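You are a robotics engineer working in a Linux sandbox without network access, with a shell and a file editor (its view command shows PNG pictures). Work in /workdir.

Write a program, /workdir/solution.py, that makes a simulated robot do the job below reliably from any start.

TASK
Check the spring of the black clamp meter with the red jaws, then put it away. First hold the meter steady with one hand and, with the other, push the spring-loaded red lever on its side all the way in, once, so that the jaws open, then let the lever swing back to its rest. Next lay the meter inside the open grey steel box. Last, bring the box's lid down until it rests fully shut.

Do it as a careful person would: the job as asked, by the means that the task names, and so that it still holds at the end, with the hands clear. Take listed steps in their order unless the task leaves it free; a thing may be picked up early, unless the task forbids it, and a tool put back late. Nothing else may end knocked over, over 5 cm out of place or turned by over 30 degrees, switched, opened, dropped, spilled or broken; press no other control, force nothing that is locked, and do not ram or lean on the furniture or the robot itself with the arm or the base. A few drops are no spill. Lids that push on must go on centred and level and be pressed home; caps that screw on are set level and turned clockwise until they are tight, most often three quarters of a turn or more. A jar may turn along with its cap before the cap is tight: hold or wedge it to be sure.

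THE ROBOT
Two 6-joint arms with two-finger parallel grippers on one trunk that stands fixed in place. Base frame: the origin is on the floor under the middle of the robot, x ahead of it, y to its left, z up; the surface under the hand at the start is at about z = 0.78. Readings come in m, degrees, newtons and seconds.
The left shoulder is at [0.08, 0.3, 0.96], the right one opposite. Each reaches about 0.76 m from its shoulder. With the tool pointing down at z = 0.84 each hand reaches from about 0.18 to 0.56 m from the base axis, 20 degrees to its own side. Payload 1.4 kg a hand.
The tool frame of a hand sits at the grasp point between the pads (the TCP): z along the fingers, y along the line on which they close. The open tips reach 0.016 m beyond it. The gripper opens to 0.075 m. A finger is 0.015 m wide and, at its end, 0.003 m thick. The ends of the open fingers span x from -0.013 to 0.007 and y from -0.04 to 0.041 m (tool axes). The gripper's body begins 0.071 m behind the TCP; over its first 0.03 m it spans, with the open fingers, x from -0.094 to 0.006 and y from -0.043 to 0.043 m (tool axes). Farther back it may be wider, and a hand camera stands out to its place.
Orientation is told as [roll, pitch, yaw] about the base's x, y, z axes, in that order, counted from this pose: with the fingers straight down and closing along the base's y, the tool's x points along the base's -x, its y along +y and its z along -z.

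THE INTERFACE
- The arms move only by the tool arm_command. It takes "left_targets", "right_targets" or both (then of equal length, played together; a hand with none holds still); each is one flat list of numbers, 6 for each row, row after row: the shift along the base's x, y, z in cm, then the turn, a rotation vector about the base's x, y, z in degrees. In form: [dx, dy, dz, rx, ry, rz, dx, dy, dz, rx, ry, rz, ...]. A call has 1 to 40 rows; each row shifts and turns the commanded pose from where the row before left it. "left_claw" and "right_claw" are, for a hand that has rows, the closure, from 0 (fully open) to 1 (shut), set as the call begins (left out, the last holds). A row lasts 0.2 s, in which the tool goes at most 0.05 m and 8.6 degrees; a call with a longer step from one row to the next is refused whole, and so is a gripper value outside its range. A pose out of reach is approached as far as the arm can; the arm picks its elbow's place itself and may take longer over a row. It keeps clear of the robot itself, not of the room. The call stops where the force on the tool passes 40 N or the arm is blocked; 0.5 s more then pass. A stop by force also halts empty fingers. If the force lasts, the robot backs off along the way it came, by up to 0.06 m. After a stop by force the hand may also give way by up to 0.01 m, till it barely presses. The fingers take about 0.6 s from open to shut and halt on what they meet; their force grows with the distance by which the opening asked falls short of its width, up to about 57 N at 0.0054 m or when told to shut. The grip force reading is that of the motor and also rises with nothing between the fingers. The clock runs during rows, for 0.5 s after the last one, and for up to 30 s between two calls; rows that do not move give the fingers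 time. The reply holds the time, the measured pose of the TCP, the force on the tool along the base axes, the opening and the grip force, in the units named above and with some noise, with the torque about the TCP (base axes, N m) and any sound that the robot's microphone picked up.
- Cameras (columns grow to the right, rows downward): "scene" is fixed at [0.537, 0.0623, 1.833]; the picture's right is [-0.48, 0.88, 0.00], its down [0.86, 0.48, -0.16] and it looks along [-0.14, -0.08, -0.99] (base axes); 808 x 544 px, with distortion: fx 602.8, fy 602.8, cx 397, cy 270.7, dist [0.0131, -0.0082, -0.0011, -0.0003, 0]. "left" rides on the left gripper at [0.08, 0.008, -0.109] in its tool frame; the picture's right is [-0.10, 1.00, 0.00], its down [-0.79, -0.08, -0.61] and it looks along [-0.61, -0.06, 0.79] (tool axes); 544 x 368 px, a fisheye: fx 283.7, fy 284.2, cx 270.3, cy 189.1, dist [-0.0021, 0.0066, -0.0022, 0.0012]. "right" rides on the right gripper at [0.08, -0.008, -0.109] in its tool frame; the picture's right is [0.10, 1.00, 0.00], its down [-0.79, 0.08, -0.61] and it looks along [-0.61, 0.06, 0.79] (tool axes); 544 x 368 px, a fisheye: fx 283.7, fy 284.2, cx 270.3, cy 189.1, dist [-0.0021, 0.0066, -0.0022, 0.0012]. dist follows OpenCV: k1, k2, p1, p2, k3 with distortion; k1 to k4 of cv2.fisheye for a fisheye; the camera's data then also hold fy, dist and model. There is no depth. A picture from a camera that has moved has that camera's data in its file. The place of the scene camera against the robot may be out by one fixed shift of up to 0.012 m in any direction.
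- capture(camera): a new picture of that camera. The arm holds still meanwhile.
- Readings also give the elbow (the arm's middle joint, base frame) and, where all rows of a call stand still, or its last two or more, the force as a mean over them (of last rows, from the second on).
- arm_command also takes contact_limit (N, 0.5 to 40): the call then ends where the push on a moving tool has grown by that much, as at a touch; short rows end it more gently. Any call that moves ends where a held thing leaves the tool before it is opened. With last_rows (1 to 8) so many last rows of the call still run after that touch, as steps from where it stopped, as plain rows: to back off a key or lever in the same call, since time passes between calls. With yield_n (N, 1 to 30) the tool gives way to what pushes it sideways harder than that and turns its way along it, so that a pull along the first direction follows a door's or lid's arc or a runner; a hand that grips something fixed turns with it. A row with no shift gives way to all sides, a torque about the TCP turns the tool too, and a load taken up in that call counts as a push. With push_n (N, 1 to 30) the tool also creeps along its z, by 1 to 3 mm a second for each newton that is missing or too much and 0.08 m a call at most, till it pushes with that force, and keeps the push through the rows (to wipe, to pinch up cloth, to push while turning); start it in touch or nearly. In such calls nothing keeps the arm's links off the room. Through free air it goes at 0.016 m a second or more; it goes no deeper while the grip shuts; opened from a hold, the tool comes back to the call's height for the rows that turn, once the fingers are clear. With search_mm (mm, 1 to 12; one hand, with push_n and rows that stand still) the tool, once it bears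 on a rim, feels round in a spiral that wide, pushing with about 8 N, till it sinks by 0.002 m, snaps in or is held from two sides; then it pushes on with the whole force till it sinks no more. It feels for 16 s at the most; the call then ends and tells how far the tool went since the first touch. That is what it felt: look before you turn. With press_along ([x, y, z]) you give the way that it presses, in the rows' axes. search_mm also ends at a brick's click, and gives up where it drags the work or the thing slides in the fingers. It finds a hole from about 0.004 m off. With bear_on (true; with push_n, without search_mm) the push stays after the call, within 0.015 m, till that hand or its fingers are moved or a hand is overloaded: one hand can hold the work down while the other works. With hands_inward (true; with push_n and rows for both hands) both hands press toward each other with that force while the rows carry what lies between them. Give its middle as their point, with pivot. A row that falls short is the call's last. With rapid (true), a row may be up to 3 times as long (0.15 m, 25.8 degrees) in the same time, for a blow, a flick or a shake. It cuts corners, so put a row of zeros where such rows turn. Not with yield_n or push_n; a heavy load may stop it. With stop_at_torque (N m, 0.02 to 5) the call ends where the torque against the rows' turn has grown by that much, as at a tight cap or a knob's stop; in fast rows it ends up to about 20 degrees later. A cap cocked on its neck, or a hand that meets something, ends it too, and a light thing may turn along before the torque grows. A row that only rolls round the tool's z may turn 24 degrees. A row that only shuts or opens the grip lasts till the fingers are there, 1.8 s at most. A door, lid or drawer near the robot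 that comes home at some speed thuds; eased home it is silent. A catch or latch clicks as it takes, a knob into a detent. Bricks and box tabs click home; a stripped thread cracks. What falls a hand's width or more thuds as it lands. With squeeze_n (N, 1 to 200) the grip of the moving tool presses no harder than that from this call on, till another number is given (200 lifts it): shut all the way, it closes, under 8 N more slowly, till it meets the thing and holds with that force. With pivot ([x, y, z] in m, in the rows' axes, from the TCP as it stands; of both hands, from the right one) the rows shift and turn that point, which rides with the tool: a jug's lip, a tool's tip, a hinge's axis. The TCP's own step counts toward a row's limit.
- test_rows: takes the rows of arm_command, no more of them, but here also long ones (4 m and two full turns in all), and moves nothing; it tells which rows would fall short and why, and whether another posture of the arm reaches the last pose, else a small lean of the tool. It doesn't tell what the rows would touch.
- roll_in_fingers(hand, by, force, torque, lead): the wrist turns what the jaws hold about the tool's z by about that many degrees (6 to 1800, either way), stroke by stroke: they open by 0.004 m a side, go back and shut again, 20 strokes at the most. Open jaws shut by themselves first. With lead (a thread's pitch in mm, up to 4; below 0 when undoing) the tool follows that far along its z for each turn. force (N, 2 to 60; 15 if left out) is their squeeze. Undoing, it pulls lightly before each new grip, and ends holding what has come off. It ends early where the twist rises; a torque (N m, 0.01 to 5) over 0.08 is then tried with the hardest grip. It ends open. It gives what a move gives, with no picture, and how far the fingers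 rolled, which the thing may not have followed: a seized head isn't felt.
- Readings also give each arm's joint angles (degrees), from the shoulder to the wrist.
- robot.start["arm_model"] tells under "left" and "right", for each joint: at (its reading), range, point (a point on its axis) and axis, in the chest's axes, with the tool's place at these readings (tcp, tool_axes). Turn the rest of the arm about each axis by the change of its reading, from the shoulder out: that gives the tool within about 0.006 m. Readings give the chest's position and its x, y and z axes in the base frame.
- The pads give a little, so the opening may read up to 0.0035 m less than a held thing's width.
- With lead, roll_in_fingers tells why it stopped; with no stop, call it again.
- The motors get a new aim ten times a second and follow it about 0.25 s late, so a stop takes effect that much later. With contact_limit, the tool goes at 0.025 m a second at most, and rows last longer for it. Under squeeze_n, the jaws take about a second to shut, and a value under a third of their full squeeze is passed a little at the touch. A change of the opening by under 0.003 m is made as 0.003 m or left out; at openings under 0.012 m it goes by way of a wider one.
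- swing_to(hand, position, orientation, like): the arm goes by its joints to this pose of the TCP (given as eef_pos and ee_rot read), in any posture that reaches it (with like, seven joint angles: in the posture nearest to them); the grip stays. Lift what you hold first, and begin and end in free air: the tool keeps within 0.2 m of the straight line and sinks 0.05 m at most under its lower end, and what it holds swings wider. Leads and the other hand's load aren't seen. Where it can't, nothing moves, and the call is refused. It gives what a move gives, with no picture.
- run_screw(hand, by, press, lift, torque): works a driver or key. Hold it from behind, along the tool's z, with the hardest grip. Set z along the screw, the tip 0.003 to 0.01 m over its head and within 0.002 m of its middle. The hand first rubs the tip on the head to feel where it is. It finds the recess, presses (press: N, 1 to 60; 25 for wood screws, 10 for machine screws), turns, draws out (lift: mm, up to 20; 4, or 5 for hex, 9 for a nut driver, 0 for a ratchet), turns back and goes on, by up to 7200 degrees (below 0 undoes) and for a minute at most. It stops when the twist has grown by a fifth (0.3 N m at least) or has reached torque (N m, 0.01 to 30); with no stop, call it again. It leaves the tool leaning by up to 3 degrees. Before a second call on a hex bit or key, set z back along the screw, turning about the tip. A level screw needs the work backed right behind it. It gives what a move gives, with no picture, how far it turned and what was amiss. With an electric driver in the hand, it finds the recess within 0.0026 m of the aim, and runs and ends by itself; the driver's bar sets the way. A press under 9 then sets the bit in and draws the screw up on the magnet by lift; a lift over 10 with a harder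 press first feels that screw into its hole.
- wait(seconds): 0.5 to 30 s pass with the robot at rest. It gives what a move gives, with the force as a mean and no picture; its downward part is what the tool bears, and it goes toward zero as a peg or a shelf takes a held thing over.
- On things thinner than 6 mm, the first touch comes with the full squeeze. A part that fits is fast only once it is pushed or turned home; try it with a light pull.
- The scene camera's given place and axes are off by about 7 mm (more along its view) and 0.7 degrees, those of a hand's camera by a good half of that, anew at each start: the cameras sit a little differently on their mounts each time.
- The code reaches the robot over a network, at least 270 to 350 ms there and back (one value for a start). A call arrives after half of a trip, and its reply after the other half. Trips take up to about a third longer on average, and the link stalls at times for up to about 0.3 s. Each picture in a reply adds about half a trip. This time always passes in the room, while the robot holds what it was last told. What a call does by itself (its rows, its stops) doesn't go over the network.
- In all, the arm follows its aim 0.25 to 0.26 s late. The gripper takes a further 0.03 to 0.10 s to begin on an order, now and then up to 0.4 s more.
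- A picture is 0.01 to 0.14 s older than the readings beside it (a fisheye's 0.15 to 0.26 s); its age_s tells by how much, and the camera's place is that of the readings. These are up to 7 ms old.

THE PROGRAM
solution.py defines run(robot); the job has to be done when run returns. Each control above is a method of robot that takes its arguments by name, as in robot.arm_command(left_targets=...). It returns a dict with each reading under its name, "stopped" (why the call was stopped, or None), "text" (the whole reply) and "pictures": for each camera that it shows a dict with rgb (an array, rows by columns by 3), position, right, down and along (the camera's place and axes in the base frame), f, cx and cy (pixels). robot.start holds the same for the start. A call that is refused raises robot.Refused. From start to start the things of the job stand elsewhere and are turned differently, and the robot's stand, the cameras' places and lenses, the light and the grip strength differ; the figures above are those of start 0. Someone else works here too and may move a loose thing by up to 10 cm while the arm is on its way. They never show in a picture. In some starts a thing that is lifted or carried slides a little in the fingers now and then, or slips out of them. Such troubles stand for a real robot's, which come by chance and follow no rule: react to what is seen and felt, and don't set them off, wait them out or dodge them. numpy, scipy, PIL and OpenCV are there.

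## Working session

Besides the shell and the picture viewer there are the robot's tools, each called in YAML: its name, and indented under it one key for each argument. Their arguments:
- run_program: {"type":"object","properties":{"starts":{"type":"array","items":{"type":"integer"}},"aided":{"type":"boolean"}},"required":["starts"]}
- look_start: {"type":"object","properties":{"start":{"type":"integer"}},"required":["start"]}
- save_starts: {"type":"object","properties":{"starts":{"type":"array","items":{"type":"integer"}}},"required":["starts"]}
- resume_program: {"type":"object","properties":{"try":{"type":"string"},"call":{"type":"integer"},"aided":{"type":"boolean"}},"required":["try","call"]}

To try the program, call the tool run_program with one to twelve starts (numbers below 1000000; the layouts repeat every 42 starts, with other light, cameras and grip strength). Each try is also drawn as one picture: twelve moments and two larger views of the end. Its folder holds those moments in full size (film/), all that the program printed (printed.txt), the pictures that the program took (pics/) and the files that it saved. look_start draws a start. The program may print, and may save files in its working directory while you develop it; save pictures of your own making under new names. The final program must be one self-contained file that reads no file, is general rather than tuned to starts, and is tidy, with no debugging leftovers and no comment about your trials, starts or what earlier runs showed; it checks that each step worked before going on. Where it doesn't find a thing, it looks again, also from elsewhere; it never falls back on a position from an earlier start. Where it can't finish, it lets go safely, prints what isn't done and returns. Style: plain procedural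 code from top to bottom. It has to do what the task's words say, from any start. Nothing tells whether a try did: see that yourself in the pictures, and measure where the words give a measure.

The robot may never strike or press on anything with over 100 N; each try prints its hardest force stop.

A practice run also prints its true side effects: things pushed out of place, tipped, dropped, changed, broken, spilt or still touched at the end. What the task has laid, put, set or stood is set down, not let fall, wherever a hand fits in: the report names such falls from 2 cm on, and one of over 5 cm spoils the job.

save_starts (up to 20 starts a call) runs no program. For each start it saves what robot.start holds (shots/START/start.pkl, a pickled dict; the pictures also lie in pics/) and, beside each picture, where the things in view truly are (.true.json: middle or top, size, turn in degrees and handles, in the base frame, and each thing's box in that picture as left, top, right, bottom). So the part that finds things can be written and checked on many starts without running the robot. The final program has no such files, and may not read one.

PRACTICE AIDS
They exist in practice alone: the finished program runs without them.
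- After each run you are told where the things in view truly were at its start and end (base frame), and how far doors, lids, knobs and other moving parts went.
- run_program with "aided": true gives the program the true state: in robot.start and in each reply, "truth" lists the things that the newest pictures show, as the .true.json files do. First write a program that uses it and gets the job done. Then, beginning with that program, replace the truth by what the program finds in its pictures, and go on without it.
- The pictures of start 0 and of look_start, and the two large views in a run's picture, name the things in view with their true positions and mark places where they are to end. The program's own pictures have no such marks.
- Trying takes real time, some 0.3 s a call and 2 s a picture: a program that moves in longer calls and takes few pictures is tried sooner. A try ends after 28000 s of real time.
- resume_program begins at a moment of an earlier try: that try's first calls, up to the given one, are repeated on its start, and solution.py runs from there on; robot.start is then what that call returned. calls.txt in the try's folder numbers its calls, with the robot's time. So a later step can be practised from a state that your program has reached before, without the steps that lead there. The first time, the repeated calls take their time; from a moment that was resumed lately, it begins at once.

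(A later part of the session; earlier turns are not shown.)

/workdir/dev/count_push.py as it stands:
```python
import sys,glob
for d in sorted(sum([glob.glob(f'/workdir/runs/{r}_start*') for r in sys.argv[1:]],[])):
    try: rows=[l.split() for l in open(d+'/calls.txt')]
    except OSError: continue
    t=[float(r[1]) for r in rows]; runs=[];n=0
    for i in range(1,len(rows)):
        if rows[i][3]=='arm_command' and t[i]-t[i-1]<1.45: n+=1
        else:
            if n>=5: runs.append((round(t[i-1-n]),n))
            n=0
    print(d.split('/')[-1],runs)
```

run_program:
  starts: [745,717,752,726,740,743,724,735,737,720,754,755]

```text
start 745: the program ran to its end; ended at 241 s after 124 calls; force stops 0; side effects: none; picture: runs/074_start745/film.png
truly, at the start (base frame, m): clamp meter middle [0.516, -0.164, 0.795], turned -51.0 degrees; clamp meter jaw lever middle [0.524, -0.217, 0.795], turned to -0.0 degrees (shut 0.0, open 24.0); cash box top [0.564, 0.174, 0.784], turned -114.0 degrees; cash box lid middle [0.683, 0.12, 0.914], turned to 105.0 degrees (shut 0.0, open 105.0); cash box middle [0.564, 0.174, 0.806], turned -114.0 degrees; bit case latch middle [0.792, -0.361, 0.825], turned to -0.0 degrees (shut 0.0, open 100.0)
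truly, at the end (base frame, m): clamp meter middle [0.569, 0.177, 0.799], turned 56.0 degrees; clamp meter jaw lever middle [0.617, 0.2, 0.799], turned to -0.0 degrees (shut 0.0, open 24.0); cash box lid middle [0.564, 0.177, 0.856], turned to -0.0 degrees (shut 0.0, open 105.0)
truly, parts that move: clamp meter jaw lever turns from 0 (shut) to 24 (open) degrees: -0 at the start, -0 to 24 on the way, -0 at the end; cash box lid turns from 0 (shut) to 105 (open) degrees: 105 at the start, -0 to 105 on the way, -0 at the end; bit case latch turns from 0 (shut) to 100 (open) degrees: -0 at the start, -0 to -0 on the way, -0 at the end; bit case lid turns from 0 (shut) to 100 (open) degrees: -0 at the start, -0 to -0 on the way, -0 at the end; inner red case latch turns from 0 (shut) to 110 (open) degrees: 0 at the start, 0 to 0 on the way, 0 at the end; carton end flap turns from -70 (shut) to 40 (open) degrees: -0.1 at the start, -0.1 to -0.1 on the way, -0.1 at the end; carton bottom flap turns from -100 (shut) to 30 (open) degrees: 0.1 at the start, 0.1 to 0.1 on the way, 0.1 at the end; carton top flap turns from -60 (shut) to 65 (open) degrees: 0 at the start, 0 to 0 on the way, 0 at the end
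Done: the spring is checked and the meter is shut in the box.

start 717: the program ran to its end; ended at 293 s after 147 calls; force stops 0; side effects: none; picture: runs/074_start717/film.png
truly, at the start (base frame, m): clamp meter middle [0.543, -0.211, 0.795], turned -119.0 degrees; clamp meter jaw lever middle [0.498, -0.238, 0.795], turned to -0.0 degrees (shut 0.0, open 24.0); cash box top [0.533, 0.058, 0.784], turned -50.0 degrees; cash box lid middle [0.632, 0.142, 0.914], turned to 105.0 degrees (shut 0.0, open 105.0); cash box middle [0.533, 0.058, 0.806], turned -50.0 degrees; bit case latch middle [0.742, -0.411, 0.825], turned to -0.0 degrees (shut 0.0, open 100.0); inner red case latch middle [0.791, 0.426, 0.864], turned to 0.0 degrees (shut 0.0, open 110.0)
truly, at the end (base frame, m): clamp meter middle [0.536, 0.065, 0.799], turned -49.0 degrees; cash box lid middle [0.531, 0.057, 0.856], turned to -0.0 degrees (shut 0.0, open 105.0)
truly, parts that move: clamp meter jaw lever turns from 0 (shut) to 24 (open) degrees: -0 at the start, -0 to 24 on the way, -0 at the end; cash box lid turns from 0 (shut) to 105 (open) degrees: 105 at the start, -0 to 105 on the way, -0 at the end; bit case latch turns from 0 (shut) to 100 (open) degrees: -0 at the start, -0 to -0 on the way, -0 at the end; inner red case latch turns from 0 (shut) to 110 (open) degrees: 0 at the start, 0 to 0 on the way, 0 at the end; bit case lid turns from 0 (shut) to 100 (open) degrees: -0 at the start, -0 to -0 on the way, -0 at the end
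Done: the spring is checked and the meter is shut in the box.

start 752: the program ran to its end; ended at 375 s after 174 calls; force stops 0; side effects: none; picture: runs/074_start752/film.png
truly, at the start (base frame, m): clamp meter middle [0.468, -0.286, 0.795], turned -84.0 degrees; clamp meter jaw lever middle [0.446, -0.334, 0.795], turned to -0.0 degrees (shut 0.0, open 24.0); cash box top [0.53, -0.002, 0.784], turned -179.0 degrees; cash box lid middle [0.532, -0.132, 0.914], turned to 105.0 degrees (shut 0.0, open 105.0); cash box middle [0.53, -0.002, 0.806], turned -179.0 degrees; bit case latch middle [0.692, -0.461, 0.825], turned to -0.0 degrees (shut 0.0, open 100.0); inner red case latch middle [0.741, 0.376, 0.864], turned to 0.0 degrees (shut 0.0, open 110.0); bit case lid middle [0.814, -0.447, 0.835], turned to -0.0 degrees (shut 0.0, open 100.0)
truly, at the end (base frame, m): clamp meter middle [0.529, 0.001, 0.799], turned 0.0 degrees; clamp meter jaw lever middle [0.575, -0.025, 0.799], turned to -0.0 degrees (shut 0.0, open 24.0); cash box lid middle [0.53, 0.0, 0.856], turned to -0.0 degrees (shut 0.0, open 105.0)
truly, parts that move: clamp meter jaw lever turns from 0 (shut) to 24 (open) degrees: -0 at the start, -0 to 24 on the way, -0 at the end; cash box lid turns from 0 (shut) to 105 (open) degrees: 105 at the start, -0 to 105 on the way, -0 at the end; bit case latch turns from 0 (shut) to 100 (open) degrees: -0 at the start, -0 to -0 on the way, -0 at the end; inner red case latch turns from 0 (shut) to 110 (open) degrees: 0 at the start, 0 to 0 on the way, 0 at the end; bit case lid turns from 0 (shut) to 100 (open) degrees: -0 at the start, -0 to -0 on the way, -0 at the end
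Setback: the meter is not where it was
Done: the spring is checked and the meter is shut in the box.

start 726: the program ran to its end; ended at 280 s after 145 calls; force stops 0; side effects: none; picture: runs/074_start726/film.png
truly, at the start (base frame, m): clamp meter middle [0.362, -0.252, 0.795], turned -131.0 degrees; clamp meter jaw lever middle [0.312, -0.27, 0.795], turned to -0.0 degrees (shut 0.0, open 24.0); cash box top [0.397, 0.2, 0.784], turned -88.0 degrees; cash box lid middle [0.527, 0.204, 0.914], turned to 105.0 degrees (shut 0.0, open 105.0); cash box middle [0.397, 0.2, 0.806], turned -88.0 degrees; bit case latch middle [0.642, -0.411, 0.825], turned to -0.0 degrees (shut 0.0, open 100.0); inner red case latch middle [0.691, 0.426, 0.864], turned to 0.0 degrees (shut 0.0, open 110.0); bit case lid middle [0.764, -0.397, 0.835], turned to -0.0 degrees (shut 0.0, open 100.0); wooden bit case middle [0.76, -0.398, 0.804], turned -83.0 degrees; grinding point middle [0.813, -0.28, 0.813], turned -84.0 degrees; grinding point middle [0.815, -0.298, 0.813], turned -83.0 degrees; grinding point middle [0.818, -0.316, 0.813], turned -83.0 degrees; grinding point middle [0.82, -0.334, 0.813], turned -83.0 degrees; grinding point middle [0.826, -0.389, 0.813], turned -83.0 degrees; grinding point middle [0.828, -0.407, 0.813], turned -83.0 degrees
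truly, at the end (base frame, m): clamp meter middle [0.401, 0.189, 0.799], turned 92.0 degrees; clamp meter jaw lever middle [0.426, 0.236, 0.799], turned to -0.0 degrees (shut 0.0, open 24.0); cash box top [0.397, 0.2, 0.784], turned -88.0 degrees; cash box lid middle [0.395, 0.2, 0.856], turned to -0.0 degrees (shut 0.0, open 105.0); cash box middle [0.397, 0.2, 0.806], turned -88.0 degrees
truly, parts that move: clamp meter jaw lever turns from 0 (shut) to 24 (open) degrees: -0 at the start, -0 to 24 on the way, -0 at the end; cash box lid turns from 0 (shut) to 105 (open) degrees: 105 at the start, -0 to 105 on the way, -0 at the end; bit case latch turns from 0 (shut) to 100 (open) degrees: -0 at the start, -0 to -0 on the way, -0 at the end; inner red case latch turns from 0 (shut) to 110 (open) degrees: 0 at the start, 0 to 0 on the way, 0 at the end; bit case lid turns from 0 (shut) to 100 (open) degrees: -0 at the start, -0 to -0 on the way, -0 at the end; carton end flap turns from -70 (shut) to 40 (open) degrees: -0.1 at the start, -0.1 to -0.1 on the way, -0.1 at the end; carton bottom flap turns from -100 (shut) to 30 (open) degrees: 0.1 at the start, 0.1 to 0.1 on the way, 0.1 at the end; carton top flap turns from -60 (shut) to 65 (open) degrees: 0 at the start, 0 to 0 on the way, 0 at the end
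Done: the spring is checked and the meter is shut in the box.

start 740: the program ran to its end; ended at 285 s after 122 calls; force stops 0; side effects: none; picture: runs/074_start740/film.png
truly, at the start (base frame, m): clamp meter middle [0.368, -0.184, 0.795], turned 87.0 degrees; clamp meter jaw lever middle [0.396, -0.14, 0.795], turned to -0.0 degrees (shut 0.0, open 24.0); cash box top [0.357, 0.232, 0.784], turned -107.0 degrees; cash box lid middle [0.481, 0.194, 0.914], turned to 105.0 degrees (shut 0.0, open 105.0); cash box middle [0.357, 0.232, 0.806], turned -107.0 degrees; bit case latch middle [0.592, -0.411, 0.825], turned to -0.0 degrees (shut 0.0, open 100.0); inner red case latch middle [0.641, 0.426, 0.864], turned to 0.0 degrees (shut 0.0, open 110.0); bit case lid middle [0.714, -0.397, 0.835], turned to -0.0 degrees (shut 0.0, open 100.0); wooden bit case middle [0.71, -0.398, 0.804], turned -83.0 degrees; grinding point middle [0.763, -0.28, 0.813], turned -84.0 degrees; grinding point middle [0.765, -0.298, 0.813], turned -83.0 degrees; grinding point middle [0.768, -0.316, 0.813], turned -83.0 degrees; grinding point middle [0.77, -0.334, 0.813], turned -83.0 degrees; grinding point middle [0.774, -0.371, 0.813], turned -83.0 degrees; grinding point middle [0.776, -0.389, 0.813], turned -83.0 degrees; grinding point middle [0.778, -0.407, 0.813], turned -83.0 degrees
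truly, at the end (base frame, m): clamp meter middle [0.361, 0.222, 0.799], turned -107.0 degrees; clamp meter jaw lever middle [0.323, 0.186, 0.799], turned to -0.0 degrees (shut 0.0, open 24.0); cash box lid middle [0.356, 0.236, 0.856], turned to -0.0 degrees (shut 0.0, open 105.0); cash box middle [0.358, 0.235, 0.806], turned -107.0 degrees; bit case latch middle [0.592, -0.411, 0.825], turned to -0.0 degrees (shut 0.0, open 100.0); inner red case latch middle [0.641, 0.426, 0.864], turned to 0.0 degrees (shut 0.0, open 110.0)
truly, parts that move: clamp meter jaw lever turns from 0 (shut) to 24 (open) degrees: -0 at the start, -0 to 24 on the way, -0 at the end; cash box lid turns from 0 (shut) to 105 (open) degrees: 105 at the start, -0 to 105 on the way, -0 at the end; bit case latch turns from 0 (shut) to 100 (open) degrees: -0 at the start, -0 to -0 on the way, -0 at the end; inner red case latch turns from 0 (shut) to 110 (open) degrees: 0 at the start, 0 to 0 on the way, 0 at the end; bit case lid turns from 0 (shut) to 100 (open) degrees: -0 at the start, -0 to -0 on the way, -0 at the end; outer red case latch turns from 0 (shut) to 110 (open) degrees: 0 at the start, 0 to 0 on the way, 0 at the end; carton end flap turns from -70 (shut) to 40 (open) degrees: -0.1 at the start, -0.1 to -0.1 on the way, -0.1 at the end; carton bottom flap turns from -100 (shut) to 30 (open) degrees: 0.1 at the start, 0.1 to 0.1 on the way, 0.1 at the end
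Setback: the meter is not where it was
Done: the spring is checked and the meter is shut in the box.

start 743: the program ran to its end; ended at 242 s after 125 calls; force stops 0; side effects: none; picture: runs/074_start743/film.png
truly, at the start (base frame, m): clamp meter middle [0.526, -0.148, 0.795], turned 174.0 degrees; clamp meter jaw lever middle [0.483, -0.117, 0.795], turned to -0.0 degrees (shut 0.0, open 24.0); cash box top [0.49, 0.185, 0.784], turned -6.0 degrees; cash box lid middle [0.503, 0.314, 0.914], turned to 105.0 degrees (shut 0.0, open 105.0); cash box middle [0.49, 0.185, 0.806], turned -6.0 degrees; bit case latch middle [0.642, -0.461, 0.825], turned to -0.0 degrees (shut 0.0, open 100.0); inner red case latch middle [0.691, 0.376, 0.864], turned to 0.0 degrees (shut 0.0, open 110.0); bit case lid middle [0.764, -0.447, 0.835], turned to -0.0 degrees (shut 0.0, open 100.0); wooden bit case middle [0.76, -0.448, 0.804], turned -83.0 degrees
truly, at the end (base frame, m): clamp meter middle [0.486, 0.183, 0.799], turned 175.0 degrees; clamp meter jaw lever middle [0.442, 0.214, 0.799], turned to -0.0 degrees (shut 0.0, open 24.0); cash box lid middle [0.49, 0.183, 0.856], turned to -0.0 degrees (shut 0.0, open 105.0); bit case latch middle [0.642, -0.461, 0.825], turned to -0.0 degrees (shut 0.0, open 100.0)
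truly, parts that move: clamp meter jaw lever turns from 0 (shut) to 24 (open) degrees: -0 at the start, -0 to 24 on the way, -0 at the end; cash box lid turns from 0 (shut) to 105 (open) degrees: 105 at the start, -0 to 105 on the way, -0 at the end; bit case latch turns from 0 (shut) to 100 (open) degrees: -0 at the start, -0 to -0 on the way, -0 at the end; inner red case latch turns from 0 (shut) to 110 (open) degrees: 0 at the start, 0 to 0 on the way, 0 at the end; bit case lid turns from 0 (shut) to 100 (open) degrees: -0 at the start, -0 to -0 on the way, -0 at the end; carton end flap turns from -70 (shut) to 40 (open) degrees: -0.1 at the start, -0.1 to -0.1 on the way, -0.1 at the end; carton bottom flap turns from -100 (shut) to 30 (open) degrees: 0.1 at the start, 0.1 to 0.1 on the way, 0.1 at the end; carton top flap turns from -60 (shut) to 65 (open) degrees: 0 at the start, 0 to 0 on the way, 0 at the end
Done: the spring is checked and the meter is shut in the box.

start 724: the program ran to its end; ended at 311 s after 129 calls; force stops 0; side effects: none; picture: runs/074_start724/film.png
truly, at the start (base frame, m): clamp meter middle [0.436, -0.093, 0.795], turned 135.0 degrees; clamp meter jaw lever middle [0.422, -0.042, 0.795], turned to -0.0 degrees (shut 0.0, open 24.0); cash box top [0.394, 0.249, 0.784], turned -91.0 degrees; cash box lid middle [0.524, 0.247, 0.914], turned to 105.0 degrees (shut 0.0, open 105.0); cash box middle [0.394, 0.249, 0.806], turned -91.0 degrees; bit case latch middle [0.642, -0.411, 0.825], turned to -0.0 degrees (shut 0.0, open 100.0); inner red case latch middle [0.691, 0.426, 0.864], turned to 0.0 degrees (shut 0.0, open 110.0); bit case lid middle [0.764, -0.397, 0.835], turned to -0.0 degrees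 (shut 0.0, open 100.0); wooden bit case middle [0.76, -0.398, 0.804], turned -83.0 degrees; grinding point middle [0.813, -0.28, 0.813], turned -84.0 degrees; grinding point middle [0.815, -0.298, 0.813], turned -83.0 degrees; grinding point middle [0.818, -0.316, 0.813], turned -83.0 degrees; grinding point middle [0.82, -0.334, 0.813], turned -83.0 degrees; grinding point middle [0.824, -0.371, 0.813], turned -83.0 degrees; grinding point middle [0.826, -0.389, 0.813], turned -83.0 degrees; grinding point middle [0.828, -0.407, 0.813], turned -83.0 degrees
truly, at the end (base frame, m): clamp meter middle [0.397, 0.239, 0.799], turned 89.0 degrees; clamp meter jaw lever middle [0.425, 0.285, 0.799], turned to -0.0 degrees (shut 0.0, open 24.0); cash box top [0.394, 0.249, 0.784], turned -91.0 degrees; cash box lid middle [0.392, 0.249, 0.856], turned to -0.0 degrees (shut 0.0, open 105.0); cash box middle [0.394, 0.249, 0.806], turned -91.0 degrees; bit case latch middle [0.642, -0.411, 0.825], turned to -0.0 degrees (shut 0.0, open 100.0)
truly, parts that move: clamp meter jaw lever turns from 0 (shut) to 24 (open) degrees: -0 at the start, -0 to 24 on the way, -0 at the end; cash box lid turns from 0 (shut) to 105 (open) degrees: 105 at the start, -0 to 105 on the way, -0 at the end; bit case latch turns from 0 (shut) to 100 (open) degrees: -0 at the start, -0 to -0 on the way, -0 at the end; inner red case latch turns from 0 (shut) to 110 (open) degrees: 0 at the start, 0 to 0 on the way, 0 at the end; bit case lid turns from 0 (shut) to 100 (open) degrees: -0 at the start, -0 to -0 on the way, -0 at the end; carton end flap turns from -70 (shut) to 40 (open) degrees: -0.1 at the start, -0.1 to -0.1 on the way, -0.1 at the end; carton bottom flap turns from -100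 (shut) to 30 (open) degrees: 0.1 at the start, 0.1 to 0.1 on the way, 0.1 at the end; carton top flap turns from -60 (shut) to 65 (open) degrees: 0 at the start, 0 to 0 on the way, 0 at the end
Setback: the meter is not where it was
Setback: the meter is not where it was expected
Done: the spring is checked and the meter is shut in the box.

start 735: the program ran to its end; ended at 304 s after 136 calls; force stops 0; side effects: none; picture: runs/074_start735/film.png
truly, at the start (base frame, m): clamp meter middle [0.389, -0.3, 0.795], turned 112.0 degrees; clamp meter jaw lever middle [0.396, -0.248, 0.795], turned to -0.0 degrees (shut 0.0, open 24.0); cash box top [0.48, 0.165, 0.784], turned -99.0 degrees; cash box lid middle [0.608, 0.145, 0.914], turned to 105.0 degrees (shut 0.0, open 105.0); cash box middle [0.48, 0.165, 0.806], turned -99.0 degrees; bit case latch middle [0.592, -0.411, 0.825], turned to -0.0 degrees (shut 0.0, open 100.0); inner red case latch middle [0.641, 0.426, 0.864], turned to 0.0 degrees (shut 0.0, open 110.0); bit case lid middle [0.714, -0.397, 0.835], turned to -0.0 degrees (shut 0.0, open 100.0); wooden bit case middle [0.71, -0.398, 0.804], turned -83.0 degrees; grinding point middle [0.765, -0.298, 0.813], turned -83.0 degrees; grinding point middle [0.768, -0.316, 0.813], turned -83.0 degrees; grinding point middle [0.77, -0.334, 0.813], turned -83.0 degrees; grinding point middle [0.774, -0.371, 0.813], turned -83.0 degrees; grinding point middle [0.776, -0.389, 0.813], turned -83.0 degrees; grinding point middle [0.778, -0.407, 0.813], turned -83.0 degrees; red case lid middle [0.758, 0.558, 0.893], turned to -0.0 degrees (shut 0.0, open 100.0)
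truly, at the end (base frame, m): clamp meter middle [0.479, 0.171, 0.799], turned 81.0 degrees; clamp meter jaw lever middle [0.512, 0.212, 0.799], turned to -0.0 degrees (shut 0.0, open 24.0); cash box lid middle [0.478, 0.165, 0.856], turned to -0.0 degrees (shut 0.0, open 105.0); bit case latch middle [0.592, -0.411, 0.825], turned to -0.0 degrees (shut 0.0, open 100.0); outer red case latch middle [0.636, 0.685, 0.864], turned to 0.0 degrees (shut 0.0, open 110.0); inner red case latch middle [0.641, 0.426, 0.864], turned to 0.0 degrees (shut 0.0, open 110.0)
truly, parts that move: clamp meter jaw lever turns from 0 (shut) to 24 (open) degrees: -0 at the start, -0 to 24 on the way, -0 at the end; cash box lid turns from 0 (shut) to 105 (open) degrees: 105 at the start, -0 to 105 on the way, -0 at the end; bit case latch turns from 0 (shut) to 100 (open) degrees: -0 at the start, -0 to -0 on the way, -0 at the end; inner red case latch turns from 0 (shut) to 110 (open) degrees: 0 at the start, 0 to 0 on the way, 0 at the end; bit case lid turns from 0 (shut) to 100 (open) degrees: -0 at the start, -0 to -0 on the way, -0 at the end; red case lid turns from 0 (shut) to 100 (open) degrees: -0 at the start, -0 to -0 on the way, -0 at the end; outer red case latch turns from 0 (shut) to 110 (open) degrees: 0 at the start, 0 to 0 on the way, 0 at the end; carton end flap turns from -70 (shut) to 40 (open) degrees: -0.1 at the start, -0.1 to -0.1 on the way, -0.1 at the end
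Setback: the robot stopped (stopped in row 9 (right hand): the held thing left the tool; the commanded pose is now the measured one)
Done: the spring is checked and the meter is shut in the box.

start 737: the program ran to its end; ended at 251 s after 116 calls; force stops 0; side effects: none; picture: runs/074_start737/film.png
truly, at the start (base frame, m): clamp meter middle [0.465, -0.07, 0.795], turned 46.0 degrees; clamp meter jaw lever middle [0.516, -0.055, 0.795], turned to -0.0 degrees (shut 0.0, open 24.0); cash box top [0.357, 0.235, 0.784], turned -73.0 degrees; cash box lid middle [0.481, 0.274, 0.914], turned to 105.0 degrees (shut 0.0, open 105.0); cash box middle [0.357, 0.235, 0.806], turned -73.0 degrees; bit case latch middle [0.592, -0.361, 0.825], turned to -0.0 degrees (shut 0.0, open 100.0); bit case lid middle [0.714, -0.347, 0.835], turned to -0.0 degrees (shut 0.0, open 100.0); wooden bit case middle [0.71, -0.348, 0.804], turned -83.0 degrees; grinding point middle [0.768, -0.266, 0.813], turned -83.0 degrees; grinding point middle [0.765, -0.248, 0.813], turned -83.0 degrees; grinding point middle [0.77, -0.284, 0.813], turned -83.0 degrees; grinding point middle [0.763, -0.23, 0.813], turned -84.0 degrees; grinding point middle [0.774, -0.321, 0.813], turned -83.0 degrees; grinding point middle [0.776, -0.339, 0.813], turned -83.0 degrees; grinding point middle [0.778, -0.357, 0.813], turned -83.0 degrees; inner red case latch middle [0.641, 0.476, 0.864], turned to 0.0 degrees (shut 0.0, open 110.0)
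truly, at the end (base frame, m): cash box lid middle [0.355, 0.234, 0.856], turned to -0.0 degrees (shut 0.0, open 105.0); cash box middle [0.357, 0.235, 0.806], turned -73.0 degrees; inner red case latch middle [0.641, 0.476, 0.864], turned to 0.0 degrees (shut 0.0, open 110.0); bit case latch middle [0.592, -0.361, 0.825], turned to -0.0 degrees (shut 0.0, open 100.0); outer red case latch middle [0.636, 0.735, 0.864], turned to 0.0 degrees (shut 0.0, open 110.0)
truly, parts that move: clamp meter jaw lever turns from 0 (shut) to 24 (open) degrees: -0 at the start, -0 to 24 on the way, -0 at the end; cash box lid turns from 0 (shut) to 105 (open) degrees: 105 at the start, -0 to 105 on the way, -0 at the end; bit case latch turns from 0 (shut) to 100 (open) degrees: -0 at the start, -0 to -0 on the way, -0 at the end; bit case lid turns from 0 (shut) to 100 (open) degrees: -0 at the start, -0 to -0 on the way, -0 at the end; inner red case latch turns from 0 (shut) to 110 (open) degrees: 0 at the start, 0 to 0 on the way, 0 at the end; outer red case latch turns from 0 (shut) to 110 (open) degrees: 0 at the start, 0 to 0 on the way, 0 at the end; carton end flap turns from -70 (shut) to 40 (open) degrees: -0.1 at the start, -0.1 to -0.1 on the way, -0.1 at the end; carton bottom flap turns from -100 (shut) to 30 (open) degrees: 0.1 at the start, 0.1 to 0.1 on the way, 0.1 at the end
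Done: the spring is checked and the meter is shut in the box.

start 720: the program ran to its end; ended at 344 s after 160 calls; force stops 0; side effects: none; picture: runs/074_start720/film.png
truly, at the start (base frame, m): clamp meter middle [0.504, -0.084, 0.795], turned 116.0 degrees; clamp meter jaw lever middle [0.508, -0.031, 0.795], turned to -0.0 degrees (shut 0.0, open 24.0); cash box top [0.409, 0.216, 0.784], turned -34.0 degrees; cash box lid middle [0.482, 0.324, 0.914], turned to 105.0 degrees (shut 0.0, open 105.0); cash box middle [0.409, 0.216, 0.806], turned -34.0 degrees; bit case latch middle [0.642, -0.361, 0.825], turned to -0.0 degrees (shut 0.0, open 100.0); bit case lid middle [0.764, -0.347, 0.835], turned to -0.0 degrees (shut 0.0, open 100.0); wooden bit case middle [0.76, -0.348, 0.804], turned -83.0 degrees; grinding point middle [0.815, -0.248, 0.813], turned -83.0 degrees; grinding point middle [0.813, -0.23, 0.813], turned -84.0 degrees; inner red case latch middle [0.691, 0.476, 0.864], turned to 0.0 degrees (shut 0.0, open 110.0); grinding point middle [0.826, -0.339, 0.813], turned -83.0 degrees
truly, at the end (base frame, m): clamp meter middle [0.408, 0.216, 0.799], turned 146.0 degrees; clamp meter jaw lever middle [0.385, 0.264, 0.799], turned to -0.0 degrees (shut 0.0, open 24.0); cash box lid middle [0.408, 0.214, 0.856], turned to -0.0 degrees (shut 0.0, open 105.0); cash box middle [0.409, 0.216, 0.806], turned -34.0 degrees
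truly, parts that move: clamp meter jaw lever turns from 0 (shut) to 24 (open) degrees: -0 at the start, -0 to 24 on the way, -0 at the end; cash box lid turns from 0 (shut) to 105 (open) degrees: 105 at the start, -0 to 105 on the way, -0 at the end; bit case latch turns from 0 (shut) to 100 (open) degrees: -0 at the start, -0 to -0 on the way, -0 at the end; bit case lid turns from 0 (shut) to 100 (open) degrees: -0 at the start, -0 to -0 on the way, -0 at the end; inner red case latch turns from 0 (shut) to 110 (open) degrees: 0 at the start, 0 to 0 on the way, 0 at the end; carton end flap turns from -70 (shut) to 40 (open) degrees: -0.1 at the start, -0.1 to -0.1 on the way, -0.1 at the end; carton bottom flap turns from -100 (shut) to 30 (open) degrees: 0.1 at the start, 0.1 to 0.1 on the way, 0.1 at the end
Setback: the meter is not where it was
Setback: the robot stopped (stopped in row 17 (right hand): the held thing left the tool; the commanded pose is now the measured one)
Done: the spring is checked and the meter is shut in the box.

start 754: the program ran to its end; ended at 261 s after 132 calls; force stops 0; side effects: none; picture: runs/074_start754/film.png
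truly, at the start (base frame, m): clamp meter middle [0.431, -0.009, 0.795], turned 144.0 degrees; clamp meter jaw lever middle [0.409, 0.039, 0.795], turned to -0.0 degrees (shut 0.0, open 24.0); cash box top [0.533, 0.24, 0.784], turned 24.0 degrees; cash box lid middle [0.48, 0.359, 0.914], turned to 105.0 degrees (shut 0.0, open 105.0); cash box middle [0.533, 0.24, 0.806], turned 24.0 degrees; inner red case latch middle [0.741, 0.476, 0.864], turned to 0.0 degrees (shut 0.0, open 110.0); bit case latch middle [0.692, -0.361, 0.825], turned to -0.0 degrees (shut 0.0, open 100.0); bit case lid middle [0.814, -0.347, 0.835], turned to -0.0 degrees (shut 0.0, open 100.0); tag string middle [0.873, 0.127, 0.978]; wooden bit case middle [0.81, -0.348, 0.804], turned -83.0 degrees; carton bottom flap middle [0.911, 0.198, 0.989], turned to 0.1 degrees (shut -100.0, open 30.0); carton end flap middle [0.893, 0.167, 1.03], turned to -0.1 degrees (shut -70.0, open 40.0)
truly, at the end (base frame, m): clamp meter middle [0.529, 0.225, 0.799], turned -147.0 degrees; clamp meter jaw lever middle [0.476, 0.222, 0.799], turned to -0.0 degrees (shut 0.0, open 24.0); cash box lid middle [0.534, 0.238, 0.856], turned to -0.0 degrees (shut 0.0, open 105.0); cash box middle [0.533, 0.24, 0.806], turned 24.0 degrees
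truly, parts that move: clamp meter jaw lever turns from 0 (shut) to 24 (open) degrees: -0 at the start, -0 to 24 on the way, -0 at the end; cash box lid turns from 0 (shut) to 105 (open) degrees: 105 at the start, -0 to 105 on the way, -0 at the end; inner red case latch turns from 0 (shut) to 110 (open) degrees: 0 at the start, 0 to 0 on the way, 0 at the end; bit case latch turns from 0 (shut) to 100 (open) degrees: -0 at the start, -0 to -0 on the way, -0 at the end; bit case lid turns from 0 (shut) to 100 (open) degrees: -0 at the start, -0 to -0 on the way, -0 at the end; carton bottom flap turns from -100 (shut) to 30 (open) degrees: 0.1 at the start, 0.1 to 0.1 on the way, 0.1 at the end; carton end flap turns from -70 (shut) to 40 (open) degrees: -0.1 at the start, -0.1 to -0.1 on the way, -0.1 at the end; carton top flap turns from -60 (shut) to 65 (open) degrees: 0 at the start, 0 to 0 on the way, 0 at the end
Done: the spring is checked and the meter is shut in the box.

start 755: the program ran to its end; ended at 323 s after 147 calls; force stops 0; side effects: none; picture: runs/074_start755/film.png
truly, at the start (base frame, m): clamp meter middle [0.459, -0.116, 0.795], turned -19.0 degrees; clamp meter jaw lever middle [0.493, -0.156, 0.795], turned to -0.0 degrees (shut 0.0, open 24.0); cash box top [0.454, 0.199, 0.784], turned -22.0 degrees; cash box lid middle [0.502, 0.32, 0.914], turned to 105.0 degrees (shut 0.0, open 105.0); cash box middle [0.454, 0.199, 0.806], turned -22.0 degrees; bit case latch middle [0.642, -0.411, 0.825], turned to -0.0 degrees (shut 0.0, open 100.0); inner red case latch middle [0.691, 0.426, 0.864], turned to 0.0 degrees (shut 0.0, open 110.0); bit case lid middle [0.764, -0.397, 0.835], turned to -0.0 degrees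 (shut 0.0, open 100.0); wooden bit case middle [0.76, -0.398, 0.804], turned -83.0 degrees; grinding point middle [0.813, -0.28, 0.813], turned -84.0 degrees; grinding point middle [0.815, -0.298, 0.813], turned -83.0 degrees; grinding point middle [0.818, -0.316, 0.813], turned -83.0 degrees; grinding point middle [0.82, -0.334, 0.813], turned -83.0 degrees; grinding point middle [0.824, -0.371, 0.813], turned -83.0 degrees; grinding point middle [0.826, -0.389, 0.813], turned -83.0 degrees; grinding point middle [0.828, -0.407, 0.813], turned -83.0 degrees
truly, at the end (base frame, m): cash box lid middle [0.453, 0.197, 0.856], turned to -0.0 degrees (shut 0.0, open 105.0); bit case latch middle [0.642, -0.411, 0.825], turned to -0.0 degrees (shut 0.0, open 100.0)
truly, parts that move: clamp meter jaw lever turns from 0 (shut) to 24 (open) degrees: -0 at the start, -0 to 24 on the way, -0 at the end; cash box lid turns from 0 (shut) to 105 (open) degrees: 105 at the start, -0 to 105 on the way, -0 at the end; bit case latch turns from 0 (shut) to 100 (open) degrees: -0 at the start, -0 to -0 on the way, -0 at the end; inner red case latch turns from 0 (shut) to 110 (open) degrees: 0 at the start, 0 to 0 on the way, 0 at the end; bit case lid turns from 0 (shut) to 100 (open) degrees: -0 at the start, -0 to -0 on the way, -0 at the end; carton bottom flap turns from -100 (shut) to 30 (open) degrees: 0.1 at the start, 0.1 to 0.1 on the way, 0.1 at the end; carton end flap turns from -70 (shut) to 40 (open) degrees: -0.1 at the start, -0.1 to -0.1 on the way, -0.1 at the end; outer red case latch turns from 0 (shut) to 110 (open) degrees: 0 at the start, 0 to 0 on the way, 0 at the end
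Setback: the robot stopped (stopped in row 7 (right hand): the held thing left the tool; the commanded pose is now the measured one)
Setback: the meter is not where it was
Done: the spring is checked and the meter is shut in the box.
```

```bash
cd /workdir; python dev/count_push.py 074 | tr '\n' ';'; python - <<'E'
from PIL import Image
W=Image.new('RGB',(1280,400))
for i,s in enumerate((737,755)):
    W.paste(Image.open(f'runs/074_start{s}/film.png').convert('RGB').crop((0,400,1280,600)),(0,200*i))
W.save('view/ends.png')
E
cmp solution.py dev/solution_v9_final.py && echo " final file in place"
```

```text
074_start717 [(92, 12)];074_start720 [(178, 16)];074_start724 [(161, 13)];074_start726 [(94, 14)];074_start735 [(146, 13)];074_start737 [(106, 12)];074_start740 [(131, 13)];074_start743 [(96, 16)];074_start745 [(91, 11)];074_start752 [(220, 13)];074_start754 [(107, 14)];074_start755 [(170, 15)]; final file in place
```

View /workdir/view/ends.png

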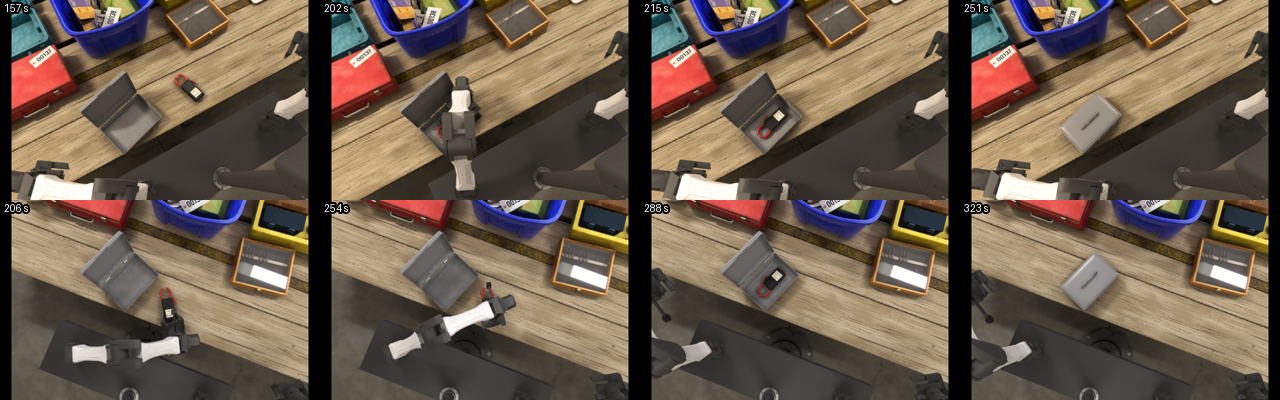

